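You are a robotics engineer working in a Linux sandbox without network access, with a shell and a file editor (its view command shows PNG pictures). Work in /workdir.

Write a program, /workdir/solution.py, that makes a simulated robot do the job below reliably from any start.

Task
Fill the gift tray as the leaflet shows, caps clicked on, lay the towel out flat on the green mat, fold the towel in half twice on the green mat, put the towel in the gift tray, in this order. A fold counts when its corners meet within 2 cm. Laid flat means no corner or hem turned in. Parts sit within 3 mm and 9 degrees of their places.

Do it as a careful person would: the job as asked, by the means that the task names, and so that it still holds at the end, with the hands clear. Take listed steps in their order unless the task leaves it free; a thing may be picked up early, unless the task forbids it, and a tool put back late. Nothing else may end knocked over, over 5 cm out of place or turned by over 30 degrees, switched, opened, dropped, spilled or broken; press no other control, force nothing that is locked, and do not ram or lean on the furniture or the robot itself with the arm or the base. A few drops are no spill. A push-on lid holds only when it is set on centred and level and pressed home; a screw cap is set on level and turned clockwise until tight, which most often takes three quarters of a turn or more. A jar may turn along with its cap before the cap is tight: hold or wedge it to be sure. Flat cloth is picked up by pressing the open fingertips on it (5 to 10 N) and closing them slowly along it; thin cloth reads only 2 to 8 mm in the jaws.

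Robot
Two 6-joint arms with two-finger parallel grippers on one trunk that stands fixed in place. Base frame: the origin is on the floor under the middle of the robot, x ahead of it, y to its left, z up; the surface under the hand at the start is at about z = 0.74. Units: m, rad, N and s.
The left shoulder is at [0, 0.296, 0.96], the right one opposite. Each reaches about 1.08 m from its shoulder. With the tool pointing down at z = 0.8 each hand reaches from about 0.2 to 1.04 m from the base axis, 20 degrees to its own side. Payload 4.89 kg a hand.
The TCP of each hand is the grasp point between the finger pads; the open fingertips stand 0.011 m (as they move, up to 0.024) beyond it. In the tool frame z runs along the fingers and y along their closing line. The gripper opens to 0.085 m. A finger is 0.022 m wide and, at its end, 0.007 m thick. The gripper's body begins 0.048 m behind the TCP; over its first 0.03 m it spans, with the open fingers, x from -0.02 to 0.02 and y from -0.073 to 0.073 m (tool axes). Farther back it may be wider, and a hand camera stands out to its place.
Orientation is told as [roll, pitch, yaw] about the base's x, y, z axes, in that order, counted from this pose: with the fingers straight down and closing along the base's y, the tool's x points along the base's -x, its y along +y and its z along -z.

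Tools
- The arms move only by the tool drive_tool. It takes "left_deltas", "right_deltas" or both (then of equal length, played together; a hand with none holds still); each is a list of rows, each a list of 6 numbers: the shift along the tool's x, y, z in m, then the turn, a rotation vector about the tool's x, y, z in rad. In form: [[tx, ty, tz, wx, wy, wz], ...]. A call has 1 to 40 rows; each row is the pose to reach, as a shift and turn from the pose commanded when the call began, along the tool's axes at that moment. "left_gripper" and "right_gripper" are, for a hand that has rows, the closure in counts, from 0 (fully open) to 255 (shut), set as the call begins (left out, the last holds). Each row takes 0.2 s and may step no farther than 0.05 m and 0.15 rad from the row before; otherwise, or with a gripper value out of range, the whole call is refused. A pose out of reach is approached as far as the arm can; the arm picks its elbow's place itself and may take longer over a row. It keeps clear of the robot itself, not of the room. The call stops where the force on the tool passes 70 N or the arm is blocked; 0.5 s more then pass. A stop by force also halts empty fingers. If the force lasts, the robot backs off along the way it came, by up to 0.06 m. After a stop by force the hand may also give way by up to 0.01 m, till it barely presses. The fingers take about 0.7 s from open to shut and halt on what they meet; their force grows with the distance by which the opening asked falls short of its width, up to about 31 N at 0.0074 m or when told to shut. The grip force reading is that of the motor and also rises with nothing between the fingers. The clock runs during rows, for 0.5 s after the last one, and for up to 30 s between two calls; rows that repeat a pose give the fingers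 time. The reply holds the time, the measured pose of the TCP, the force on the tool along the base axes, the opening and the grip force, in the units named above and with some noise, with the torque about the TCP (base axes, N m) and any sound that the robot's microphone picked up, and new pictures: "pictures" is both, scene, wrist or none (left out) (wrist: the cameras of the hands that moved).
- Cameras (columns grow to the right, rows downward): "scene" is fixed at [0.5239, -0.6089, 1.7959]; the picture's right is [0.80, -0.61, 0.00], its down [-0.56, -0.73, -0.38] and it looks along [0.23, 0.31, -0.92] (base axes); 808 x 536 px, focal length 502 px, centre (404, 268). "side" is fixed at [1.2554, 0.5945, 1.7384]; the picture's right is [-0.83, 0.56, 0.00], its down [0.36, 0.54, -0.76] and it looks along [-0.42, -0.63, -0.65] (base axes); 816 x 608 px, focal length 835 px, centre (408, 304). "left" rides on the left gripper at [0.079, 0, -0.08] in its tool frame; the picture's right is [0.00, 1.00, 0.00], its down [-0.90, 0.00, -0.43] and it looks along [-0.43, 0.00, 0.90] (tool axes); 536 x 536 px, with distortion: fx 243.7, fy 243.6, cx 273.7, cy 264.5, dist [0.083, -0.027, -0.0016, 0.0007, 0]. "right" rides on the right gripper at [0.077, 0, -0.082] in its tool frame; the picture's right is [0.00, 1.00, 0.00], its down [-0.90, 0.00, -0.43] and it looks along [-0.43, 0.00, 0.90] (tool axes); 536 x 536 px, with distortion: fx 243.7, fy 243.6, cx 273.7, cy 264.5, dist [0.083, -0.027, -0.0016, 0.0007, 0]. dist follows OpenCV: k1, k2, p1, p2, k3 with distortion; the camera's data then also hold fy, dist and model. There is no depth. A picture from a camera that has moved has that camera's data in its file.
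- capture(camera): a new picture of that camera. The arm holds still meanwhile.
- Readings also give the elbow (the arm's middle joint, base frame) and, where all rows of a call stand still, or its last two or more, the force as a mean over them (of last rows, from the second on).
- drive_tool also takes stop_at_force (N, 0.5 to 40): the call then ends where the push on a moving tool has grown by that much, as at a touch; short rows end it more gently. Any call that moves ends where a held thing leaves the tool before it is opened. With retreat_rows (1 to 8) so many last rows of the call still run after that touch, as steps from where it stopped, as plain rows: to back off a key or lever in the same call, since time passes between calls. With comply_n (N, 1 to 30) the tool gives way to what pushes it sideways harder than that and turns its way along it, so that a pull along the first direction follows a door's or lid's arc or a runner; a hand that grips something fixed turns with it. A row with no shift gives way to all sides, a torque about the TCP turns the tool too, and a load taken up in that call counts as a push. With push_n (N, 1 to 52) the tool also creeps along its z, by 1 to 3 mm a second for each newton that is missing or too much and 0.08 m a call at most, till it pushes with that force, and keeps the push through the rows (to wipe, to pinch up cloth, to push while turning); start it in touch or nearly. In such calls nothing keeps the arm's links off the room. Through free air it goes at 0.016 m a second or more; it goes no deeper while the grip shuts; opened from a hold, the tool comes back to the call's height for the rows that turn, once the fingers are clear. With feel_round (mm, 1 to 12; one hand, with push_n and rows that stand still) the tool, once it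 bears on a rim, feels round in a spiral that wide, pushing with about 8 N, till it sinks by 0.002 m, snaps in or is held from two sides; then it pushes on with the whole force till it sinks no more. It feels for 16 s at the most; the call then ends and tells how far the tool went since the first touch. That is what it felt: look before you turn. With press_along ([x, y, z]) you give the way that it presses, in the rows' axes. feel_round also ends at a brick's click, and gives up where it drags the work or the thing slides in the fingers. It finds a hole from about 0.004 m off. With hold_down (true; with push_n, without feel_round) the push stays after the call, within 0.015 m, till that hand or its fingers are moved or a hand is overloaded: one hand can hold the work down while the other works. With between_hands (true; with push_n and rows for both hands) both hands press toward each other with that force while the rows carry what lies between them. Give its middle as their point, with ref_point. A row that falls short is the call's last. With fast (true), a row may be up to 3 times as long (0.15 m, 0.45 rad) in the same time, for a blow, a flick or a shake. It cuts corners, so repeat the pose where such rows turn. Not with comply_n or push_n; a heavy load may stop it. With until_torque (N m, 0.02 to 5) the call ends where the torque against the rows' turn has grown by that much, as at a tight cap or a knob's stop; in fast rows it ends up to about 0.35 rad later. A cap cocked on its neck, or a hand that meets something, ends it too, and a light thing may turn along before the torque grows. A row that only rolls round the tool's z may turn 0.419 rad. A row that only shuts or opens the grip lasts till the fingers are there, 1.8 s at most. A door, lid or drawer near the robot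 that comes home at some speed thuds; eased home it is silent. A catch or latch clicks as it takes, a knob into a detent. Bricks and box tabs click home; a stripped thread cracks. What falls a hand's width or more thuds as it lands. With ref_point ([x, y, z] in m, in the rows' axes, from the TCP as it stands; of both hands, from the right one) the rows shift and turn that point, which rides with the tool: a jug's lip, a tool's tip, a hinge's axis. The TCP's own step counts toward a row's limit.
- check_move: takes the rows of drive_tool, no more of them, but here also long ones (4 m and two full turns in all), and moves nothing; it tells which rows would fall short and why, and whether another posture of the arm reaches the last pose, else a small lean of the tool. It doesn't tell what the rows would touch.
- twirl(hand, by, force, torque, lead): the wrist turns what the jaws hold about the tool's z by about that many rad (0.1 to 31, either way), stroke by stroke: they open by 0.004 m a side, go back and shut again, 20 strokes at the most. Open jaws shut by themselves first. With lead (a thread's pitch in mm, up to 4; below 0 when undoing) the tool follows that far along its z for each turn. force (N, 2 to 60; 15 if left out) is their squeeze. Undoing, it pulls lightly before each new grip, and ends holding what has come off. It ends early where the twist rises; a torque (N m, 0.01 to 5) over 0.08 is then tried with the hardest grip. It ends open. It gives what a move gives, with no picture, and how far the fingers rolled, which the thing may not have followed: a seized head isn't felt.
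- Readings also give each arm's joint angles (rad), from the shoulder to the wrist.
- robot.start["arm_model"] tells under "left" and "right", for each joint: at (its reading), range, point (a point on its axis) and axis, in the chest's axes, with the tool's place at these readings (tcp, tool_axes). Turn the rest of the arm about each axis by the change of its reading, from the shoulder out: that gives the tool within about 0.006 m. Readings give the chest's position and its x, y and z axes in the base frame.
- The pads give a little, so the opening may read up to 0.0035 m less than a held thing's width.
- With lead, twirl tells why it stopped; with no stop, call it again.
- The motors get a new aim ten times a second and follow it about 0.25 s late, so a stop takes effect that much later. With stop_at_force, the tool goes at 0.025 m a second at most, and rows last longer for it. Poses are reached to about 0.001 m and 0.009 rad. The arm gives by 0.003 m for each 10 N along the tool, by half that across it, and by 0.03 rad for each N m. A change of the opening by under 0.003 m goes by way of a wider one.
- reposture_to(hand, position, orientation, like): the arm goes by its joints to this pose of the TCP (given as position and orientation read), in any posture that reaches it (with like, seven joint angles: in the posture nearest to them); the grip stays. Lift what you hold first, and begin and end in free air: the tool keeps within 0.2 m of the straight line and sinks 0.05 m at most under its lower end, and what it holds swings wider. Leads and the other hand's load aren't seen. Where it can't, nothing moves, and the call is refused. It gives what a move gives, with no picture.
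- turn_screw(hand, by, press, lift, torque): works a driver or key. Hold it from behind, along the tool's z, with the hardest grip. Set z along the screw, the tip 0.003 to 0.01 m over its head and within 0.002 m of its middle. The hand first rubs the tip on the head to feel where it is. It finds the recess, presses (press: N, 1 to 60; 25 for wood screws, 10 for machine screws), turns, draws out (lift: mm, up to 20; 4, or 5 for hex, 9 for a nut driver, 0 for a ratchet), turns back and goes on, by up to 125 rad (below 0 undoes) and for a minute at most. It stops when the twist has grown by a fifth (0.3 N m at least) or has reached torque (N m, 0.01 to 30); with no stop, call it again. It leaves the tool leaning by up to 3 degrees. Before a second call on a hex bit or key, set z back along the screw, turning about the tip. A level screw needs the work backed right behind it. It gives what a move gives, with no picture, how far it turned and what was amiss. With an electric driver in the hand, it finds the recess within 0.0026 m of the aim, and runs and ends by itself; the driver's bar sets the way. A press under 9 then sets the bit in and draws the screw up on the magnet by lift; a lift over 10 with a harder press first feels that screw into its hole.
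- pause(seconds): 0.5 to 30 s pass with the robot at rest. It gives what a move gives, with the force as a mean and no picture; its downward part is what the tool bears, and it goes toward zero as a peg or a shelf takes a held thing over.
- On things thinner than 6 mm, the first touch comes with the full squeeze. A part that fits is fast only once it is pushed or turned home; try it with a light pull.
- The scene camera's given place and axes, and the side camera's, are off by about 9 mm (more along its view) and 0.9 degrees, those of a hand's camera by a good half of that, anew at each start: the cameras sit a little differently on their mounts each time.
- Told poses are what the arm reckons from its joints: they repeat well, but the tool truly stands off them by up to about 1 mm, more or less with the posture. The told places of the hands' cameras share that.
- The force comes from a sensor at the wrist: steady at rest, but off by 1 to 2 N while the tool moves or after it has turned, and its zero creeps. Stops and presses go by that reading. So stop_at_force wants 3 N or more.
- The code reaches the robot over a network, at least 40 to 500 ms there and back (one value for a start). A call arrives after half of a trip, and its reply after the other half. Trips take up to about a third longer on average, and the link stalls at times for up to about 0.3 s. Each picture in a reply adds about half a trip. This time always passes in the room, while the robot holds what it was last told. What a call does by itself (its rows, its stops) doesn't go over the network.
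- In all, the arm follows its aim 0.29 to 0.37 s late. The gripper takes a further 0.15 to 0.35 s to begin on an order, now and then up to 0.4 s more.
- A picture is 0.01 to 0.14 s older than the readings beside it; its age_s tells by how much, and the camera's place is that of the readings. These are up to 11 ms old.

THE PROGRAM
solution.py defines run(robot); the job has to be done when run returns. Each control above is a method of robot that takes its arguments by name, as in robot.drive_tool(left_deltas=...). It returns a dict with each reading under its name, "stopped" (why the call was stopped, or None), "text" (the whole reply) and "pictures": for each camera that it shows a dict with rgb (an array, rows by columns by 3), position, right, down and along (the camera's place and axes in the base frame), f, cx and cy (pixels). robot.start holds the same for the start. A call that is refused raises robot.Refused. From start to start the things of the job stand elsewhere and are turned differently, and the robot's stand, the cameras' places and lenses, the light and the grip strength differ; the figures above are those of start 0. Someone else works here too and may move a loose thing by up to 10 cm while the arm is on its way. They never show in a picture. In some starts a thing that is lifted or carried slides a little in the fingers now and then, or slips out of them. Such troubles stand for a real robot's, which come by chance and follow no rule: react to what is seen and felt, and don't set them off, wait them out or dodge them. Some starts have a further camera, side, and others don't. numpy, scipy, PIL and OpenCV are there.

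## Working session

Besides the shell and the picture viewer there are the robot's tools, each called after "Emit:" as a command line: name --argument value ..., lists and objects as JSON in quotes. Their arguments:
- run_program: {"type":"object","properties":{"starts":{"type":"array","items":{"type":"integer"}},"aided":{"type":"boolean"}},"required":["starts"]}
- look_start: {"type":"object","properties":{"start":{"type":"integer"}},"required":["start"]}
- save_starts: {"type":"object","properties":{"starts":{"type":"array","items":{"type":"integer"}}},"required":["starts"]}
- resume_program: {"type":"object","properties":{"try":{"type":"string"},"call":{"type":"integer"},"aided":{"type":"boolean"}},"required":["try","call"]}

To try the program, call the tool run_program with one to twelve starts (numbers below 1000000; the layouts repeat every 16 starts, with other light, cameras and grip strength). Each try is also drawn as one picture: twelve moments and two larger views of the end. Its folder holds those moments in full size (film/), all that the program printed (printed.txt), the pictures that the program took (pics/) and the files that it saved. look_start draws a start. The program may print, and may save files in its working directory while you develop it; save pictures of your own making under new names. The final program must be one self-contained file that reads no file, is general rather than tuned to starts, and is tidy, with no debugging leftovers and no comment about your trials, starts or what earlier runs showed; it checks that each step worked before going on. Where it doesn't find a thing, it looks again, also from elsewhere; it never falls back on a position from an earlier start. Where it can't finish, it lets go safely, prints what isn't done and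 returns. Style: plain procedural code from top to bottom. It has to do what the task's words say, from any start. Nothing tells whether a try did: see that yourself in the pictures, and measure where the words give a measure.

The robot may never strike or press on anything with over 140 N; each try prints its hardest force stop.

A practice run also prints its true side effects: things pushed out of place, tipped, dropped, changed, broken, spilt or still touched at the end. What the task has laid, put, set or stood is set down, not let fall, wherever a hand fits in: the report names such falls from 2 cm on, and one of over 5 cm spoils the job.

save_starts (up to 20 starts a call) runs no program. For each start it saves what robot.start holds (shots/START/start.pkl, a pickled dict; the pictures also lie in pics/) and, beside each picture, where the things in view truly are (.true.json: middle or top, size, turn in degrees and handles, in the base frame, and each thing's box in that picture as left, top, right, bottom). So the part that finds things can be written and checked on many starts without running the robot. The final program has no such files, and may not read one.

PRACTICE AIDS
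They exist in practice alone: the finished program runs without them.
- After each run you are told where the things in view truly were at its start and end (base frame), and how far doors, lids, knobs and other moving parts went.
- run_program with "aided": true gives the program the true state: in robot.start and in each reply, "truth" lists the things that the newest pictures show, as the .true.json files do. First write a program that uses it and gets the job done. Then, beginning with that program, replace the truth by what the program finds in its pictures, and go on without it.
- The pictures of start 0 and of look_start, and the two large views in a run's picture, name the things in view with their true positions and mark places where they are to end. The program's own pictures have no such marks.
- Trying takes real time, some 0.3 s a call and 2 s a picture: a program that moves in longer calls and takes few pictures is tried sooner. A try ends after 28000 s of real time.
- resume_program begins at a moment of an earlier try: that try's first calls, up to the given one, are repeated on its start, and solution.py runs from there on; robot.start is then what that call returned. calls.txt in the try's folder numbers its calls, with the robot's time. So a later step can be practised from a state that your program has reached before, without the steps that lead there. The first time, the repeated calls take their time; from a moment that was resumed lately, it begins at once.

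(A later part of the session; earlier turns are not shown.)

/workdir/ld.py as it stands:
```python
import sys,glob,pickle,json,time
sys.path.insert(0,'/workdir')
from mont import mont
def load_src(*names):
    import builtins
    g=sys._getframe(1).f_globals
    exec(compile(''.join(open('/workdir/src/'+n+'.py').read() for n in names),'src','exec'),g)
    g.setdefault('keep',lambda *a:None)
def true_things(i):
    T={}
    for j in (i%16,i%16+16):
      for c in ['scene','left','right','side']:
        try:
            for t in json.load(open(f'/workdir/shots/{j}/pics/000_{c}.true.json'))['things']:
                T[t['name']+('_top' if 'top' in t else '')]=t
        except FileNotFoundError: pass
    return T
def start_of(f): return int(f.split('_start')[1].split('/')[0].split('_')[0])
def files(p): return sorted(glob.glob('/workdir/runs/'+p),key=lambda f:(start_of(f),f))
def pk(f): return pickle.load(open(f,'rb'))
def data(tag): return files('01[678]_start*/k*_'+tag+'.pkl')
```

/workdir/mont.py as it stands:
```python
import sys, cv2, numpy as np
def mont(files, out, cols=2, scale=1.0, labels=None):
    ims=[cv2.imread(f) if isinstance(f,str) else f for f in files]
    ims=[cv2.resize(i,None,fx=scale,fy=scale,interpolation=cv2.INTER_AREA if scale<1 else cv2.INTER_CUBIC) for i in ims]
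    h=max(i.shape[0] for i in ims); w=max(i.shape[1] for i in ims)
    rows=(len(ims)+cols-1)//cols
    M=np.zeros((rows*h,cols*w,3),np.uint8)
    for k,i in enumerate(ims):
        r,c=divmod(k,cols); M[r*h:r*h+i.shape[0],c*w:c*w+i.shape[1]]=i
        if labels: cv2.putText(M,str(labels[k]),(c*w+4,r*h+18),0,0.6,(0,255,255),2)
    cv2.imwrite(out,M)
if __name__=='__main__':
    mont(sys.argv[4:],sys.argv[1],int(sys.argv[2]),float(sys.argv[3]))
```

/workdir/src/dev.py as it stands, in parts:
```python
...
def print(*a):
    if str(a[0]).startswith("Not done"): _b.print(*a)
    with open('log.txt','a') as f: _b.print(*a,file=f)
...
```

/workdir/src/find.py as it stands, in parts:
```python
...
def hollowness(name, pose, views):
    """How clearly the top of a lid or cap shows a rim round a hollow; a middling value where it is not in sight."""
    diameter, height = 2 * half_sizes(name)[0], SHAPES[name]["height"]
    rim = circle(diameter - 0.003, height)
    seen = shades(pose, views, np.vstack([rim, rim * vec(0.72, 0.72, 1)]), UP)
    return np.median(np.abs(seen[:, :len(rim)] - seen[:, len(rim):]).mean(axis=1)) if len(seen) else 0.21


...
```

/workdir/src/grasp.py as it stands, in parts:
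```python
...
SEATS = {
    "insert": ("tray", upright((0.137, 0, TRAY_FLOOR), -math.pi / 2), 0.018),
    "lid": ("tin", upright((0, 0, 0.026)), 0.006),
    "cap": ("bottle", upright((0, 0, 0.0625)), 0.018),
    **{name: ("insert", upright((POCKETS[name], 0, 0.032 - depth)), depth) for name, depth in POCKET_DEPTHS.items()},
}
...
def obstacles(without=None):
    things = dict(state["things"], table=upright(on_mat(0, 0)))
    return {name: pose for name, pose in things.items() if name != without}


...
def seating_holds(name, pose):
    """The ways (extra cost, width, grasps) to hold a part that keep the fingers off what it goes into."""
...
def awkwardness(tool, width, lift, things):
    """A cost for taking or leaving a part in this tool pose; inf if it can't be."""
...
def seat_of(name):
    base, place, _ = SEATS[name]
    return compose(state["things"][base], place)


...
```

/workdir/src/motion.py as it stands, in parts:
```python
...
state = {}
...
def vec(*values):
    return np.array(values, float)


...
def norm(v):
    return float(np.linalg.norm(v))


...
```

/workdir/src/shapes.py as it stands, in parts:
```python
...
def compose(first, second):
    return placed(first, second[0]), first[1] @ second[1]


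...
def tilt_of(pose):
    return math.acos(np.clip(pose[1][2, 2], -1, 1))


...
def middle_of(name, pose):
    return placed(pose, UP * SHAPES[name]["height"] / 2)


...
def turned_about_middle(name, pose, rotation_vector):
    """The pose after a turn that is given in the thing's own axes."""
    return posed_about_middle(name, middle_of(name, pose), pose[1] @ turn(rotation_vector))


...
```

```bash
cd /workdir && awk '/===== lid/{f=1} f' runs/055_start8/log.txt | cut -c1-170 | grep -v "expected\|hover\|seat insert" | head -70; cat src/dev.py src/main.py
```

```text
===== lid
   locate lid true [0.735, -0.655, 0.757] y 29.0 t 0 err [-0.1 -1.3 -0.2] yaw -102.4 tilt 0.0 0.49
   plan 1.0 0.0355 take [ 0.09 -0.05 -1.  ] leave [ 0.07 -0.07 -1.  ]
[at lid] t=536.3 real=877 stop= | r [0.7338, -0.6552, 0.7754] o=0.0521 F=[0.7, 0.7, 0.0]  
[shut] t=538.6 real=884 stop= | r [0.7338, -0.6552, 0.7755] o=0.0359 F=[0.8, 0.6, 0.2]  
   in hand lid true [0.735, -0.655, 0.757] y 29.0 t 0 err [ 0.1 -1.1 -1.5] yaw -102.2 tilt 2.4 0.63
DROPPED lid 0.49 1.0
SLIP dev drop
   fallen lid true [0.863, -0.468, 0.752] y -124.0 t 180 err [ 0.4 -0.9  0. ] yaw 17.8 tilt 180.0 [0.74, 0.75, 0.75]
   locate lid true [0.863, -0.468, 0.752] y -124.0 t 180 err [ 0.3 -1.1 -0. ] yaw 5.9 tilt 0.0 0.74
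   plan 1.0 0.0355 take [ 0.1  -0.02 -0.99] leave [ 0.07 -0.07 -1.  ]
[at lid] t=617.0 real=1005 stop= | r [0.8607, -0.4686, 0.7707] o=0.0521 F=[0.0, -0.2, 0.0]  
[shut] t=619.2 real=1011 stop= | r [0.8606, -0.4686, 0.7707] o=0.0355 F=[-0.1, 0.0, -0.2]  
   in hand lid true [0.863, -0.469, 0.752] y -123.0 t 179 err [ 4.3 -1.  -6.8] yaw 6.1 tilt 1.1 0.6
[carried] t=623.7 real=1023 stop= | r [0.9197, -0.457, 0.8312] o=0.0355 F=[-0.9, -1.3, -0.4]  
   in hand lid true [0.921, -0.458, 0.813] y -160.0 t 179 err [-0.2 -0.6  0.9] yaw -90.4 tilt 3.1 0.68
   slid [ 4.   0.1 -8.6] turned [ 0.2  3.8 -0. ]
   anchor insert true [0.921, -0.445, 0.762] y -90.0 t 0 err [ 0.5 -0.9 -0.1] yaw -90.5 tilt 0.0 0.63
[down 0.0129] t=626.2 real=1029 stop=stopped in row 3 (right hand): the force on the tool changed by as much as was asked; the  | r [0.9237, -0.4599, 0.8223] o=0.0355 F=[
[down 0.0124] t=628.6 real=1036 stop= | r [0.9236, -0.4602, 0.8218] o=0.0355 F=[-0.2, 0.0, 13.9]  
[down 0.0124] t=645.5 real=1093 stop= | r [0.9234, -0.4635, 0.8218] o=0.0355 F=[3.1, 0.5, 6.9] {'the right tool went since the first touch': [-0.0002, -0.0031, 0.0003]} t
   in hand lid true [0.924, -0.462, 0.804] y -159.0 t 179 err [-1.6  0.8  1.2] yaw -89.3 tilt 1.1 0.72
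   slid [ 5.6  0.1 -9.2] turned [ 0.5  0.5 -0.1]
   anchor insert true [0.921, -0.445, 0.762] y -90.0 t 0 err [ 0.5 -1.  -0. ] yaw -90.5 tilt 0.0 0.58
[down 0.0131] t=649.5 real=1105 stop=stopped in row 3 (right hand): the force on the tool changed by as much as was asked; the  | r [0.9236, -0.461, 0.8221] o=0.0355 F=[-
[down 0.0124] t=651.9 real=1111 stop= | r [0.9242, -0.4616, 0.8214] o=0.0355 F=[0.9, -0.6, 14.4]  
[down 0.0127] t=668.8 real=1164 stop= | r [0.925, -0.4614, 0.8217] o=0.0355 F=[0.0, 0.3, 7.9] {'the right tool went since the first touch': [0.0009, 0.0001, 0.0002]} the 
   in hand lid true [0.925, -0.462, 0.803] y -160.0 t 179 err [ 0.5 -1.4  0.9] yaw -90.4 tilt 3.3 0.71
   slid [ 3.2  0.  -8. ] turned [-0.1  4.5  0. ]
   anchor insert true [0.921, -0.445, 0.762] y -90.0 t 0 err [ 0.6 -1.   0. ] yaw -90.5 tilt 0.0 0.58
[down 0.0121] t=672.8 real=1179 stop=stopped in row 3 (right hand): the force on the tool changed by as much as was asked; the  | r [0.9228, -0.4593, 0.8221] o=0.0355 F=[
[down 0.0116] t=675.1 real=1187 stop= | r [0.9226, -0.4593, 0.8216] o=0.0355 F=[1.0, -0.8, 13.9]  
[down 0.0117] t=692.1 real=1233 stop= | r [0.9251, -0.4536, 0.8217] o=0.0355 F=[-2.2, 0.3, 7.4] {'the right tool went since the first touch': [0.0025, 0.0054, 0.0004]} th
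[carried] t=698.4 real=1244 stop= | r [0.8613, -0.4692, 0.7796] o=0.0355 F=[0.7, 0.6, 0.1]  
[set down] t=700.2 real=1247 stop=stopped in row 6 (right hand): the force on the tool changed by as much as was asked; the  | r [0.8618, -0.4692, 0.7707] o=0.0355 F=[0.3
   locate lid true [0.864, -0.469, 0.752] y -124.0 t 180 err [ 0.8 -1.4  0.9] yaw 4.1 tilt 12.6 0.77
   plan 0.7 0.0355 take [ 0.02 -0.03 -1.  ] leave [-0.05  0.19 -0.98]
[at lid] t=730.3 real=1277 stop= | r [0.864, -0.4693, 0.7736] o=0.0511 F=[1.0, 0.0, 0.2]  
[shut] t=732.5 real=1281 stop= | r [0.864, -0.4693, 0.7737] o=0.0355 F=[0.7, 0.4, 0.1]  
   in hand lid true [0.864, -0.469, 0.752] y -124.0 t 179 err [ 0.6 -1.2 -0.7] yaw 3.8 tilt 4.9 0.56
[carried] t=739.0 real=1289 stop= | r [0.922, -0.461, 0.8328] o=0.0355 F=[-2.0, -1.6, -0.9]  
   in hand lid true [0.92, -0.456, 0.812] y 158.0 t 168 err [ 1.2 -2.  -2.5] yaw -90.3 tilt 7.5 0.62
   slid [-1.5  0.1  1. ] turned [ 0.1 -0.5 -0. ]
   anchor insert true [0.921, -0.445, 0.762] y -90.0 t 0 err [ 0.7 -1.  -0.2] yaw -90.5 tilt 0.0 0.77
[down 0.0082] t=741.8 real=1293 stop=stopped in row 4 (right hand): the force on the tool changed by as much as was asked; the  | r [0.9223, -0.4597, 0.8279] o=0.0355 F=[
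[down 0.0047] t=744.2 real=1297 stop= | r [0.9221, -0.4598, 0.8244] o=0.0355 F=[-0.2, 0.0, 12.2]  
[down 0.0048] t=761.1 real=1331 stop= | r [0.9224, -0.4633, 0.8245] o=0.0355 F=[1.3, 1.3, 6.8] {'the right tool went since the first touch': [0.0001, -0.0036, 0.0001]} th
   in hand lid true [0.919, -0.456, 0.809] y 158.0 t 179 err [0.4 0.5 2.3] yaw -89.7 tilt 0.5 0.61
   slid [ 1.3 -0.1 -3.3] turned [ 0.1 -8.5 -0. ]
   anchor insert true [0.921, -0.445, 0.762] y -90.0 t 0 err [ 0.8 -1.2 -0.3] yaw -90.5 tilt 0.0 0.75
[down 0.0099] t=765.3 real=1338 stop=stopped in row 3 (right hand): the force on the tool changed by as much as was asked; the  | r [0.9224, -0.4631, 0.8248] o=0.0355 F=[
[down 0.0091] t=767.6 real=1343 stop= | r [0.9224, -0.4629, 0.824] o=0.0355 F=[0.8, 0.5, 14.2]  
[down 0.0096] t=784.6 real=1380 stop= | r [0.9232, -0.4624, 0.8245] o=0.0355 F=[-1.0, 0.1, 7.3] {'the right tool went since the first touch': [0.0009, 0.0004, 0.0002]} th
   in hand lid true [0.921, -0.458, 0.804] y 158.0 t 180 err [ 0.5 -0.1  0.7] yaw -90.5 tilt 3.1 0.66
   slid [ 0.2 -0.1 -1.6] turned [  0.2 -11.    0. ]
   anchor insert true [0.922, -0.445, 0.762] y -90.0 t 0 err [-0.2 -1.1 -0.3] yaw -90.5 tilt 0.0 0.75
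[down 0.0082] t=788.6 real=1388 stop=stopped in row 4 (right hand): the force on the tool changed by as much as was asked; the  | r [0.9231, -0.4615, 0.8249] o=0.0355 F=[
[down 0.0075] t=791.0 real=1391 stop= | r [0.9233, -0.4619, 0.8242] o=0.0355 F=[0.4, 0.5, 13.5]  
[down 0.0079] t=807.9 real=1423 stop= | r [0.9259, -0.4569, 0.8246] o=0.0355 F=[-2.3, 1.9, 6.6] {'the right tool went since the first touch': [0.0027, 0.005, 0.0003]} the
[carried] t=815.6 real=1434 stop= | r [0.8644, -0.47, 0.7806] o=0.0355 F=[1.9, 2.8, -0.2]  
[set down] t=817.1 real=1436 stop=stopped in row 4 (right hand): the force on the tool changed by as much as was asked; the  | r [0.8643, -0.4702, 0.7768] o=0.0355 F=[-0.
   locate lid true [0.865, -0.47, 0.752] y -123.0 t 180 err [ 1.  -1.3  0.6] yaw 4.5 tilt 9.0 0.75
   plan 1.1 0.0355 take [ 0.04 -0.06 -1.  ] leave [-0.05  0.09 -1.  ]
[at lid] t=846.4 real=1464 stop= | r [0.8655, -0.4701, 0.7718] o=0.0507 F=[0.2, -0.4, 0.1]  
[shut] t=848.5 real=1467 stop= | r [0.8655, -0.4701, 0.7718] o=0.0359 F=[0.2, 0.0, 0.3]  
   in hand lid true [0.865, -0.47, 0.752] y -123.0 t 180 err [ 1.5 -1.9 -2.4] yaw 4.5 tilt 6.6 0.53
[carried] t=853.7 real=1477 stop= | r [0.9224, -0.4595, 0.8315] o=0.0359 F=[-1.3, -1.4, -0.1]  
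   in hand lid true [0.921, -0.456, 0.812] y -173.0 t 171 err [-0.3 -0.8  0.3] yaw -90.3 tilt 5.9 0.65
   slid [ 1.5  0.4 -2.8] turned [-0.4  3.6  0. ]
   anchor insert true [0.922, -0.445, 0.762] y -90.0 t 0 err [-0.1 -1.  -0.1] yaw -90.5 tilt 0.0 0.69

import time as _time, pickle as _pickle, builtins as _b
def print(*a):
    if str(a[0]).startswith("Not done"): _b.print(*a)
    with open('log.txt','a') as f: _b.print(*a,file=f)
_N=[0]
def keep(tag,obj):
    _N[0]+=1
    with open(f'k{_N[0]:03d}_{tag}.pkl','wb') as f: _pickle.dump(obj,f)
_T0=_time.time()
def truth(name, key='centre'):
    for t in state['reply'].get('truth') or []:
        if t['name']==name and key in t: state.setdefault('truth',{})[name,key]=t
    return state['truth'][name,key]
def show(tag,hand=None):
    r=state['reply']
    s=f"[{tag}] t={r['time']} real={_time.time()-_T0:.0f} stop={(r['stopped'] or '')[:90]}"
    for h in ([hand] if hand else HANDS):
        s+=f" | {h[0]} {r[h+'_position']} o={r[h+'_opening']} F={r[h+'_wrist_force']}"
    ex={k:v for k,v in r.items() if not any(k.startswith(a) for a in ('left','right','chest','truth','text','pictures','time','stopped','arm_model','hardest','stops so'))}
    odd=[l for l in r.get('text','').split('\n') if l and not l.startswith(('left_','right_','chest','time','truth','hardest','stops so')) and 'joints allow' not in l]
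    print(s,ex or '',' / '.join(odd)[:300] if not r['stopped'] else '')
def snap(cam):
    r=state['robot'].capture(camera=cam)
    if 'truth' in r:
        state['reply']=dict(state['reply'],truth=r['truth'])
    return r['pictures'][cam]
def towel_truth():
    t=truth('towel'); print('   towel',t['own_corners'],t['lies_open'],t['top_z']); return np.array(t['own_corners'])

_TINS={0:(0.651,-0.702),1:(0.899,-0.581),2:(0.79,-0.623),3:(0.794,-0.605),4:(1.025,-0.635),5:(0.855,-0.754),6:(0.895,-0.754),7:(0.59,-0.694),8:(0.75,-0.76),9:(0.617,-0.568),10:(0.875,-0.735),11:(0.812,-0.735),12:(0.841,-0.773),13:(0.804,-0.752),14:(1.003,-0.718),15:(0.594,-0.75)}
def layout():
    if 'layout' not in state: state['layout']=_layout()
    return state['layout']
def _layout():
    c=truth('balm tin')['centre']
    return min(_TINS,key=lambda k:norm(np.array(_TINS[k])-c[:2]))
def dev_towel():
    try:
        t=truth('towel'); print('   towel',t['own_corners'],t['lies_open']); return t
    except KeyError: return None
LONG={'insert':'cork insert','bottle':'mist bottle','tin':'balm tin','case':'gift case','card':'gift card','cap':'mist cap','lid':'balm lid','tray':'gift tray','board':'gift board'}
def all_truth():
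    for t in state['reply'].get('truth') or []:
        if 'centre' in t: state.setdefault('truth',{})[t['name'],'centre']=t
    return {k[0]:v for k,v in state.get('truth',{}).items()}
def dev_compare(tag,name,pose,*more):
    t=all_truth().get(LONG[name])
    if pose is None or t is None: print('  ',tag,name,'pose',pose and middle_of(name,pose).round(4),'true',t and (t['centre'],t['tilt']),*more); return
    print('  ',tag,name,'true',t['centre'],'y',t['yaw'],'t',t['tilt'],'err',((middle_of(name,pose)-t['centre'])*1000).round(1),'yaw %.1f tilt %.1f'%(math.degrees(bearing(pose[1][:,0])),math.degrees(tilt_of(pose))),*more)
def slim(v):
    return {k:x for k,x in v.items() if k not in ('smooth','frame','free','tints','gripper')}
DROPS={}
def dev_drop(name,way,width):
    if not DROPS.get(name): return
    share,tilt=DROPS[name].pop()
    k=max(2,int(len(way)*share)); k=min(k,len(way)-4)
    travel({ARM:way[:k]},step=0.016)
    rest=way[k:k+5]
    if tilt:
        p,r=way[k-1]; r=r@turn([0,tilt*(1 if r[2,0]<0 else 1),0]); p=p+UP*0.03
        for t in (1,-1):
            r2=way[k-1][1]@turn([0,t*abs(tilt),0])
            if in_reach(ARM,p,r2) and hand_gaps((p,r2),width,obstacles(name)).min()>0.008: break
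        else: r2=way[k-1][1]
        travel({ARM:[(p,way[k-1][1]),(p,r2)]},step=0.016); rest=[(p,r2)]*5
    travel({ARM:rest},step=0.016,grips={ARM:counts(width+0.02)})
    shift(ARM,UP*0.05,grip=counts(width+0.02)); set_grip(ARM,255)
    print('DROPPED',name,round(share,2),tilt)
    raise Slipped('dev drop')


# ---------------------------------------------------------------- the job

PARTS = ("insert", "tin", "bottle", "lid", "cap", "card", "case")


def run(robot):
    begin(robot)
    try:
        find_mat()
        survey(THINGS)
        free_insert()
        for name in PARTS:
            print("=====", name)
            fit_part(name)
        print("===== towel")
        do_towel()
    except (GiveUp, robot.Refused) as trouble:
        left = ["the %s is not in its place" % name for name in PARTS if name not in state["seated"]]
        print("Not done (%s): %s." % (trouble, ", ".join(left + ["the towel is not folded in the tray"])))
        let_go(HANDS)
    for hand in HANDS:
        park(hand)
    show("end")
```

```bash
cd /workdir && cat > t42.py <<'EOF'
from ld import *
load_src('motion','camera','shapes','find','grasp','fill')
# seating of case (without card) and of card (with case) for several tray places
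f=files('055_start37/k*_locate_case.pkl')[-1]
vs,T,things=pk(f); state['mat']=pk(files('055_start37/k001*')[0])[1]
for dx,dy in ((0,0),(0.015,0),(0.0,0.06),(-0.05,0),(-0.05,0.06)):
    th={n:((p[0]+vec(dx,dy,0),p[1]) if n not in('board',) else p) for n,p in things.items()}
    state['things']=th
    for name,gone in (('case','card'),('card',None)):
        t2=dict(th); 
        if gone: t2.pop(gone)
        state['things']=t2
        if name=='card': t2['case']=seat_of('case')
        ob=obstacles(name); goal=seat_of(name)
        costs=[[round(min(99,awkwardness(compose(goal,g),w,SEATS[name][2]+0.006,ob)),1) for g in every] for e,w,every in seating_holds(name,goal)]
        print(dx,dy,name,[[c[k] for c in costs if c[k]<99] for k in range(len(costs[0]))])
# hollowness
for f in files('05[015]_start*/k*_locate_lid.pkl')+files('05[015]_start*/k*_locate_cap.pkl')+files('04[6789]_start*/k*_locate_lid.pkl'):
    name=f[-7:-4]; vs,T,things=pk(f); t=T.get({'lid':'balm lid','cap':'mist cap'}[name])
    if not t or 30<t['tilt']<150: continue
    state['mat']=pk(glob.glob(f.rsplit('/',1)[0]+'/k001*')[0])[1]
    p=things[name]
    if norm(middle_of(name,p)-t['centre'])>0.004: continue
    if tilt_of(p)>1.5: p=turned_about_middle(name,p,[math.pi,0,0])
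    print(f[-32:],t['tilt'],'%.3f'%hollowness(name,p,vs)) if t['tilt']>90 or hollowness(name,p,vs)>0.1 else None
EOF
timeout 200 python t42.py 2>&1 | tail -50; grep -h "search card" runs/05[0-5]_start*/log.txt | awk '{print $4,$5,$6,"t",$10,$12,$13,$14,$15, $(NF-3),$(NF-2),$(NF-1),$NF}' | sort -u | head -60
```

```text
0 0 case [[], [np.float64(5.2), np.float64(5.2), np.float64(5.3), np.float64(2.4), np.float64(2.5), np.float64(2.7), np.float64(2.9)], [], []]
0 0 card [[np.float64(0.3), np.float64(0.3), np.float64(0.4), np.float64(0.5), np.float64(0.7), np.float64(0.9), np.float64(1.2), np.float64(1.4), np.float64(1.7), np.float64(5.9)], []]
0.015 0 case [[], [np.float64(5.2), np.float64(5.2), np.float64(5.3), np.float64(2.4), np.float64(2.5), np.float64(2.7), np.float64(2.9)], [], []]
0.015 0 card [[np.float64(0.6), np.float64(0.3), np.float64(0.4), np.float64(0.5), np.float64(0.7), np.float64(0.9), np.float64(1.2), np.float64(1.4), np.float64(1.7), np.float64(5.9)], []]
0.0 0.06 case [[np.float64(1.3)], [np.float64(5.2), np.float64(5.2), np.float64(5.3), np.float64(2.4), np.float64(2.5), np.float64(2.7), np.float64(2.9)], [np.float64(2.1)], []]
0.0 0.06 card [[np.float64(0.4), np.float64(0.3), np.float64(0.4), np.float64(0.5), np.float64(0.7), np.float64(0.9), np.float64(1.2), np.float64(1.4), np.float64(1.7), np.float64(5.9)], []]
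-0.05 0 case [[np.float64(1.7), np.float64(0.8), np.float64(0.7), np.float64(0.6), np.float64(0.6), np.float64(0.6), np.float64(0.7), np.float64(0.8), np.float64(1.0), np.float64(1.1), np.float64(1.4), np.float64(1.6), np.float64(1.9), np.float64(2.2), np.float64(2.6), np.float64(3.8)], [np.float64(5.2), np.float64(5.2), np.float64(5.3), np.float64(2.4), np.float64(2.5), np.float64(2.7), np.float64(2.9)], [np.float64(3.0), np.float64(2.5), np.float64(2.2), np.float64(1.9), np.float64(1.6), np.float64(1.3), np.float64(1.1), np.float64(1.0), np.float64(0.8), np.float64(0.7), np.float64(0.7), np.float64(0.6), np.float64(0.7), np.float64(0.8), np.float64(1.6)], []]
-0.05 0 card [[np.float64(0.4), np.float64(0.2), np.float64(0.2), np.float64(0.3), np.float64(0.4), np.float64(0.5), np.float64(0.7), np.float64(0.9), np.float64(1.2), np.float64(1.4), np.float64(1.7), np.float64(5.9)], []]
-0.05 0.06 case [[np.float64(1.7), np.float64(0.8), np.float64(0.7), np.float64(0.6), np.float64(0.6), np.float64(0.7), np.float64(0.7), np.float64(0.8), np.float64(1.0), np.float64(1.1), np.float64(1.4), np.float64(1.7), np.float64(2.1), np.float64(2.5)], [np.float64(5.2), np.float64(5.2), np.float64(5.3), np.float64(2.4), np.float64(2.5), np.float64(2.7), np.float64(2.9)], [np.float64(2.4), np.float64(2.0), np.float64(1.6), np.float64(1.3), np.float64(1.1), np.float64(1.0), np.float64(0.8), np.float64(0.7), np.float64(0.7), np.float64(0.6), np.float64(0.7), np.float64(0.8), np.float64(1.6)], []]
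-0.05 0.06 card [[np.float64(0.4), np.float64(0.2), np.float64(0.2), np.float64(0.3), np.float64(0.4), np.float64(0.5), np.float64(0.7), np.float64(0.9), np.float64(1.2), np.float64(1.4), np.float64(1.7), np.float64(5.9)], []]
s/055_start0/k036_locate_lid.pkl 0 0.230
s/055_start0/k039_locate_lid.pkl 180 0.308
s/055_start0/k042_locate_lid.pkl 180 0.352
s/050_start1/k032_locate_lid.pkl 0 0.155
s/050_start6/k039_locate_lid.pkl 0 0.100
s/050_start8/k061_locate_lid.pkl 180 0.273
s/050_start8/k063_locate_lid.pkl 180 0.252
s/050_start8/k066_locate_lid.pkl 180 0.315
s/050_start8/k068_locate_lid.pkl 180 0.234
s/050_start8/k071_locate_lid.pkl 180 0.297
s/050_start8/k073_locate_lid.pkl 180 0.230
s/050_start8/k076_locate_lid.pkl 180 0.234
s/055_start8/k029_locate_lid.pkl 180 0.233
s/055_start8/k034_locate_lid.pkl 180 0.170
s/055_start8/k039_locate_lid.pkl 180 0.220
/050_start10/k041_locate_lid.pkl 0 0.111
/050_start10/k046_locate_lid.pkl 23 0.147
/050_start12/k060_locate_lid.pkl 0 0.101
/050_start12/k078_locate_lid.pkl 0 0.101
/050_start13/k039_locate_lid.pkl 180 0.324
/051_start32/k014_locate_lid.pkl 0 0.143
/051_start33/k014_locate_lid.pkl 0 0.103
/051_start35/k014_locate_lid.pkl 0 0.100
/051_start42/k026_locate_lid.pkl 0 0.114
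/055_start43/k042_locate_lid.pkl 0 0.111
s/050_start8/k081_locate_cap.pkl 0 0.128
s/050_start8/k108_locate_cap.pkl 180 1.094
/055_start37/k048_locate_cap.pkl 0 0.100
[0.62, -0.683, 0.777] t 0 [ -0.1 8.7 -12.1] 5.1 [0.66, 0.68, 0.66]
[0.62, -0.683, 0.777] t 0 [ -0.4 0.4 -11.4] [0.67, 0.74, 0.67, 0.67]
[0.62, -0.683, 0.777] t 0 [ -0.4 0.5 -11.7] [0.7, 0.62, 0.62, 0.62]
[0.62, -0.683, 0.777] t 0 [ -0.4 7.4 -10.7] 3.9 [0.68, 0.73, 0.72]
[0.62, -0.683, 0.777] t 0 [ 0.3 7.2 -10.3] 4.4 [0.66, 0.68, 0.6]
[0.62, -0.683, 0.777] t 0 [-0. 4.6 -7. ] 2.5 [0.66, 0.57, 0.69]
[0.62, -0.683, 0.777] t 0 [-0.2 6.2 -8.7] yaw 4.3 [0.7, 0.73, 0.74]
[0.62, -0.683, 0.777] t 0 [-0.3 3.8 -8.4] yaw 19.9 [0.59, 0.65, 0.64]
[0.62, -0.683, 0.777] t 0 [-0.3 4.5 -6.4] yaw 2.2 [0.65, 0.54, 0.68]
[0.62, -0.683, 0.777] t 0 [-0.6 2.8 -0. ] [0.47, 0.47, 0.71, 0.47]
[0.62, -0.683, 0.777] t 0 [-0.6 5.2 -7.9] yaw 3.1 [0.68, 0.74, 0.72]
[0.62, -0.683, 0.777] t 0 [-0.9 -0. -0.1] yaw 0.0 [0.72, 0.72, 0.67]
[0.634, -0.685, 0.777] t 8 [ 0.2 -0.6 -1.2] 7.1 [0.62, 0.61, 0.72]
[0.634, -0.685, 0.777] t 8 [ 0.2 -0.9 -1.1] 7.0 [0.72, 0.61, 0.6]
[0.634, -0.685, 0.777] t 8 [ 0.2 -1. -0.8] 7.0 [0.74, 0.6, 0.59]
[0.634, -0.685, 0.777] t 8 [ 0.2 -1.1 -1. 7.0 [0.69, 0.61, 0.61]
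[0.634, -0.685, 0.777] t 8 [ 0.3 -0.8 -1.1] 7.1 [0.71, 0.62, 0.61]
[0.634, -0.685, 0.777] t 8 [ 0.5 -1.2 -1.1] 7.4 [0.72, 0.6, 0.54]
[0.637, -0.635, 0.777] t 0 [ 1.2 9. -12.8] [0.74, 0.42, 0.42, 0.42]
[0.637, -0.635, 0.777] t 0 [-0.2 5.4 -0.1] yaw [0.48, 0.48, 0.55, 0.48]
[0.637, -0.635, 0.777] t 0 [1.6 0.8 0.2] yaw [0.68, 0.68, 0.43, 0.68]
[0.637, -0.635, 0.777] t 0 [1.9 0.9 0.5] yaw [0.28, 0.55, 0.55, 0.55]
[0.637, -0.635, 0.777] t 0 [2.4 0.7 0.4] yaw [0.66, 0.66, 0.22, 0.66]
[0.637, -0.685, 0.777] t 0 [ 0. -1.2 -0. 0.0 [0.64, 0.64, 0.63]
[0.637, -0.685, 0.777] t 0 [ 0.2 0.2 -0.2] 0.0 [0.64, 0.64, 0.64]
[0.637, -0.685, 0.777] t 0 [ 0.3 0.2 -0.2] 0.0 [0.66, 0.63, 0.66]
[0.637, -0.685, 0.777] t 0 [ 0.3 0.8 -0. 0.0 [0.61, 0.57, 0.6]
[0.637, -0.685, 0.777] t 0 [ 0.4 0.3 -0.6] [0.72, 0.72, 0.32, 0.72]
[0.637, -0.685, 0.777] t 0 [ 0.6 -1. -0.5] [0.64, 0.68, 0.68, 0.68]
[0.637, -0.685, 0.777] t 0 [ 0.6 -1.2 -0.9] [0.68, 0.63, 0.68, 0.68]
[0.637, -0.685, 0.777] t 0 [ 0.7 -0.9 -0.7] [0.68, 0.63, 0.68, 0.68]
[0.637, -0.685, 0.777] t 0 [ 0.7 -0.9 -0.8] [0.71, 0.63, 0.71, 0.71]
[0.637, -0.685, 0.777] t 0 [ 1. -0.1 -0.3] [0.69, 0.69, 0.28, 0.69]
[0.637, -0.685, 0.777] t 0 [ 1. 0.5 -1. [0.71, 0.25, 0.26, 0.71]
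[0.637, -0.685, 0.777] t 0 [ 1. 0.6 -0.6] [0.67, 0.67, 0.28, 0.67]
[0.637, -0.685, 0.777] t 0 [ 1.1 5.1 -8.9] 2.2 [0.74, 0.61, 0.61]
[0.637, -0.685, 0.777] t 0 [ 1.2 0.7 -0.1] [0.7, 0.7, 0.49, 0.7]
[0.637, -0.685, 0.777] t 0 [ 1.3 0.4 -1.1] [0.74, 0.74, 0.61, 0.74]
[0.637, -0.685, 0.777] t 0 [ 1.7 0.6 -11. 0.0 [0.5, 0.47, 0.47]
[0.637, -0.685, 0.777] t 0 [ 1.7 4. -11. 0.0 [0.49, 0.48, 0.49]
[0.637, -0.685, 0.777] t 0 [ 1.9 -0.1 -0.8] [0.57, 0.57, 0.27, 0.57]
[0.637, -0.685, 0.777] t 0 [ 2.1 -0.1 -0.4] [0.67, 0.67, 0.67, 0.67]
[0.637, -0.685, 0.777] t 0 [ 2.1 -0.1 -0.7] [0.63, 0.63, 0.25, 0.63]
[0.637, -0.685, 0.777] t 0 [ 2.6 -0.2 -0.7] [0.68, 0.68, 0.27, 0.68]
[0.637, -0.685, 0.777] t 0 [-0.1 -1.1 -0.1] yaw 0.0 [0.64, 0.63, 0.6]
[0.637, -0.685, 0.777] t 0 [-0.2 -1. -0.1] yaw 0.0 [0.62, 0.63, 0.62]
[0.637, -0.685, 0.777] t 0 [-0.2 -1.4 -0. ] 0.0 [0.64, 0.64, 0.64]
[0.637, -0.685, 0.777] t 0 [-0.2 0.6 -0.6] yaw [0.64, 0.57, 0.64, 0.64]
[0.637, -0.685, 0.777] t 0 [-2.9 0.2 -0. ] 0.0 [0.49, 0.48, 0.52]
[0.637, -0.685, 0.777] t 0 [-22.2 56.6 -10.9] yaw 0.0 [0.44, 0.44, 0.46]
[0.637, -0.685, 0.777] t 0 [-22.5 56.1 -11. ] 0.0 [0.46, 0.43, 0.48]
[0.637, -0.685, 0.777] t 0 [-23.1 37.8 -11. ] 0.0 [0.63, 0.6, 0.6]
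[0.637, -0.685, 0.777] t 0 [-23.2 30.9 -11. ] 0.0 [0.65, 0.64, 0.65]
[0.637, -0.685, 0.777] t 0 [-23.2 35.7 -11. ] 0.0 [0.65, 0.66, 0.63]
[0.637, -0.685, 0.777] t 0 [-23.4 35.8 -11. ] 0.0 [0.61, 0.55, 0.55]
[0.637, -0.685, 0.777] t 0 [-23.5 23.5 -6.1] yaw [0.64, 0.62, 0.67, 0.61]
[0.637, -0.685, 0.777] t 0 [-23.7 16.7 -4.7] yaw [0.58, 0.59, 0.55, 0.57]
[0.637, -0.685, 0.777] t 0 [0. 0.4 0.1] yaw [0.68, 0.57, 0.68, 0.68]
[0.638, -0.685, 0.777] t 0 [ 0.1 4.4 -8.5] 1.4 [0.69, 0.64, 0.63]
[0.638, -0.685, 0.777] t 0 [ 0.4 -0.3 -8.3] 9.8 [0.52, 0.56, 0.61]
```

```bash
cd /workdir && cat src/camera.py | sed -n 95,254p; cat lint.py
```

```text
    return [(np.array(low), np.array(high)) for low, high in boxes]


def box_points(low, high, spacing):
    grids = [np.linspace(a, b, int((b - a) / spacing) + 2) for a, b in zip(low, high)]
    points = np.stack(np.meshgrid(*grids, indexing="ij"), axis=-1).reshape(-1, 3)
    return points[((points == low) | (points == high)).any(axis=1)]


def free_pixels(view, margin=5):
    """Where the picture shows the room and not the camera's own gripper."""
    free = np.ones(view["rgb"].shape[:2], np.uint8)
    if view["hand"]:
        point, axes = view["tool"]
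        for low, high in gripper_boxes(view["opening"]):
            points = box_points(low, high, 0.01) @ axes.T + point
            points = points[(points - view["place"]) @ view["axes"][:, 2] > 0.01]
            cv2.fillConvexPoly(free, cv2.convexHull(project(view, points).round().astype(np.int32)), 0)
    free[:2], free[-2:], free[:, :2], free[:, -2:] = 0, 0, 0, 0
    return cv2.erode(free, cv2.getStructuringElement(cv2.MORPH_ELLIPSE, (2 * margin + 1, 2 * margin + 1)))


def colour_ratios(rgb, blur=1.0):
    """Logarithms of red over green and of blue over green, which shade leaves as they are."""
    logs = np.log(cv2.GaussianBlur(rgb.astype(np.float32), (0, 0), blur) + 6)
    return logs[..., 0] - logs[..., 1], logs[..., 2] - logs[..., 1]


def largest_patch(mask):
    count, labels, stats, _ = cv2.connectedComponentsWithStats(mask.astype(np.uint8), connectivity=4)
    return labels == 1 + np.argmax(stats[1:, cv2.CC_STAT_AREA]) if count > 1 else np.zeros(mask.shape, bool)


def find_edges(view, image, free, points, tangents, reach, signed=False):
    """Seek the clearest step in the image across each piece of a model edge.

    Returns the pixels found, the normals that were searched along and the strength of each step.
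    With signed, only steps down toward the right of the tangent, as seen from above, count.
    """
    pixels = project(view, points)
    along = project(view, points + tangents * 0.001) - pixels
    along /= np.linalg.norm(along, axis=1, keepdims=True) + 1e-9
    normals = np.column_stack([-along[:, 1], along[:, 0]])
    offsets = np.arange(-reach - 1, reach + 1.01, 0.5)
    line = pixels[:, None] + normals[:, None] * offsets[None, :, None]
    profile = sum(sample(image, line + along[:, None] * side) for side in (-1.5, 0.0, 1.5)) / 3
    profile = profile.reshape(len(points), len(offsets), -1)
    step = profile[:, :-4] - profile[:, 4:]
    step = step[..., 0] if signed else np.linalg.norm(step, axis=2)
    offsets = offsets[2:-2]
    best = np.argmax(step * (1 - 0.3 * (offsets / reach) ** 2), axis=1)
    inner = np.clip(best, 1, len(offsets) - 2)
    before, peak, after = (step[np.arange(len(points)), inner + k] for k in (-1, 0, 1))
    fine = 0.25 * (after - before) / np.maximum(2 * peak - before - after, 1e-6)
    usable = (best == inner) & (np.abs(fine) < 0.75) & sample(free, line).all(axis=1)
    found = pixels + normals * (offsets[inner] + np.clip(fine, -0.75, 0.75))[:, None]
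    return found, normals, np.where(usable, peak, 0.0)


def outline(corners, spacing, trim=0.0):
    """Points and tangents along a closed polygon, leaving out a stretch at each corner."""
    points, tangents = [], []
    for a, b in zip(corners, np.roll(corners, -1, axis=0)):
        steps = np.linspace(trim, norm(b - a) - trim, max(2, int(norm(b - a) / spacing)))
        points += [a + unit(b - a) * s for s in steps]
        tangents += [unit(b - a)] * len(steps)
    return np.array(points), np.array(tangents)


def rectangle(middle, half_x, half_y, yaw=0.0):
    """Corners, counter-clockwise from above."""
    return np.array([middle + heading(yaw) * half_x * i + heading(yaw + math.pi / 2) * half_y * j
                     for i, j in ((1, 1), (-1, 1), (-1, -1), (1, -1))])


# ---------------------------------------------------------------- the mat, and the cameras' mounts measured on it

def park(hand):
    return move(hand, vec(0.42, 0.42 if hand == "left" else -0.6, 1.06), hand_axes())


def on_mat(x, y, z=TABLE):
    middle, yaw = state["mat"]
    return at_height(middle + turn(UP * yaw) @ vec(x, y, 0), z)


def rough_mat(view):
    """Middle and yaw of the green mat in one picture, or None."""
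    grid = plan_grid((0.8, 0.0), 0.45, 0.7, TABLE, 0.004)
    red, blue = colour_ratios(view["rgb"])
    green = ((red < -0.17) & (blue < -0.15)).astype(np.uint8) * free_pixels(view)
    patch = largest_patch(cv2.morphologyEx(sample(green, project(view, grid)), cv2.MORPH_OPEN, np.ones((3, 3))))
    if patch.sum() < 2000:
        return None
    middle, sides, angle = cv2.minAreaRect(grid[patch][:, :2].astype(np.float32))
    if np.abs(np.sort(sides) - MAT_SIZE).max() > 0.05:
        return None
    return vec(*middle, TABLE), wrap(math.radians(angle), math.pi / 2)


def fit_mount(views, middle, yaw):
    """Fit the error of a camera's mount, and the mat, to the mat's edges in that camera's pictures."""
    images = [cv2.GaussianBlur(v["rgb"].astype(np.float32), (0, 0), 0.8) @ np.float32([-0.5, 1, -0.5]) for v in views]
    frees = [free_pixels(v, 22) for v in views]
    square, sides = outline(rectangle(np.zeros(3), 1.0, 1.0), 0.025, 0.03)

    def border(x):
        axes = turn(UP * x[9])
        return (square * vec(x[10], x[11], 0) / 2) @ axes.T + x[6:9], sides @ axes.T

    def errors(x):
        points = border(x)[0]
        misses = [np.sum((project(mounted(v, x), points[good]) - found) * normals, axis=1)
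                  for v, (good, found, normals) in zip(views, edges)]
        return np.concatenate(misses + [(x - guess) / spread])

    guess = np.r_[np.zeros(6), middle, yaw, MAT_SIZE]
    spread = np.r_[[0.01] * 3, [0.02] * 3, 0.05, 0.05, 0.0005, 0.1, 0.002, 0.002]
    x = guess
    for reach in (36, 16, 7, 3, 3):
        edges = []
        for view, image, free in zip(views, images, frees):
            found, normals, strength = find_edges(mounted(view, x), image, free, *border(x), reach, signed=True)
            good = strength > 5
            edges.append((good, found[good], normals[good]))
        fit = optimize.least_squares(errors, x, x_scale=spread, loss="soft_l1", f_scale=reach / 10)
        x = fit.x
    return x, float(np.median(np.abs(fit.fun))), len(fit.fun)


def calibrate(hand):
    """Measure how the hand's camera sits on its mount, by looking at the mat from several sides."""
    middle, yaw = state["mat"]
    side = 1.0 if hand == "left" else -1.0
    corner = middle + turn(UP * yaw) @ (vec(-MAT_SIZE[0], side * MAT_SIZE[1], 0) / 2)
    between = (middle + corner) / 2
    plan = [(between, 0.42, 0.0, 0.0), (between, 0.36, 1.3, -0.25), (corner, 0.2, 2.2, 0.0), (corner, 0.22, 0.9, 0.4),
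            (corner, 0.2, 0.0, -0.35), (corner, 0.22, -0.9, 0.4), (corner, 0.2, -2.2, 0.0), (between, 0.36, -1.3, -0.25)]
    views = [look_from(hand, *viewpoint(hand, target, distance, angle - 0.3 * side, lean), grip=0)
             for target, distance, angle, lean in plan]
    park(hand)
    x, miss, count = fit_mount(views, middle, yaw)
    print("calib", hand, "[" + " ".join("%.4f" % a for a in x) + "]", miss, count)
    if miss > 0.8 or count < 200:
        return False
    state["mount"][hand] = x[:6]
    state["mat"] = at_height(x[6:9], TABLE), x[9]
    return True


def find_mat():
    """Find the mat, with the fixed camera or else with a hand's, and measure both hand cameras on it."""
    for hand in HANDS:
        park(hand)
    for side in (None, 0.0, -0.15, 0.15):
        view = look("scene") if side is None else look_from("left", *viewpoint("left", vec(0.78, side, TABLE), 0.5, 0.0))
        state["mat"] = rough_mat(view)
        if state["mat"] and all(calibrate(hand) for hand in HANDS):
            return
    raise GiveUp("the mat is not to be seen")
import ast,sys,builtins,symtable
src=open('solution.py').read()
top=symtable.symtable(src,'solution.py','exec')
defined={s.get_name() for s in top.get_symbols() if s.is_assigned() or s.is_imported() or s.is_namespace()}|set(dir(builtins))
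used=set()
def walk(t):
    for s in t.get_symbols():
        if s.is_referenced() and (s.is_global() or t is top):
            used.add(s.get_name())
            if s.get_name() not in defined: print('UNDEFINED',s.get_name(),'in',t.get_name())
    for c in t.get_children(): walk(c)
walk(top)
if '-u' in sys.argv: print('unused:',sorted(defined-set(dir(builtins))-used))
names=[n.name for n in ast.parse(src).body if isinstance(n,ast.FunctionDef)]
for n in set(names):
    if names.count(n)>1: print('TWICE',n)
```

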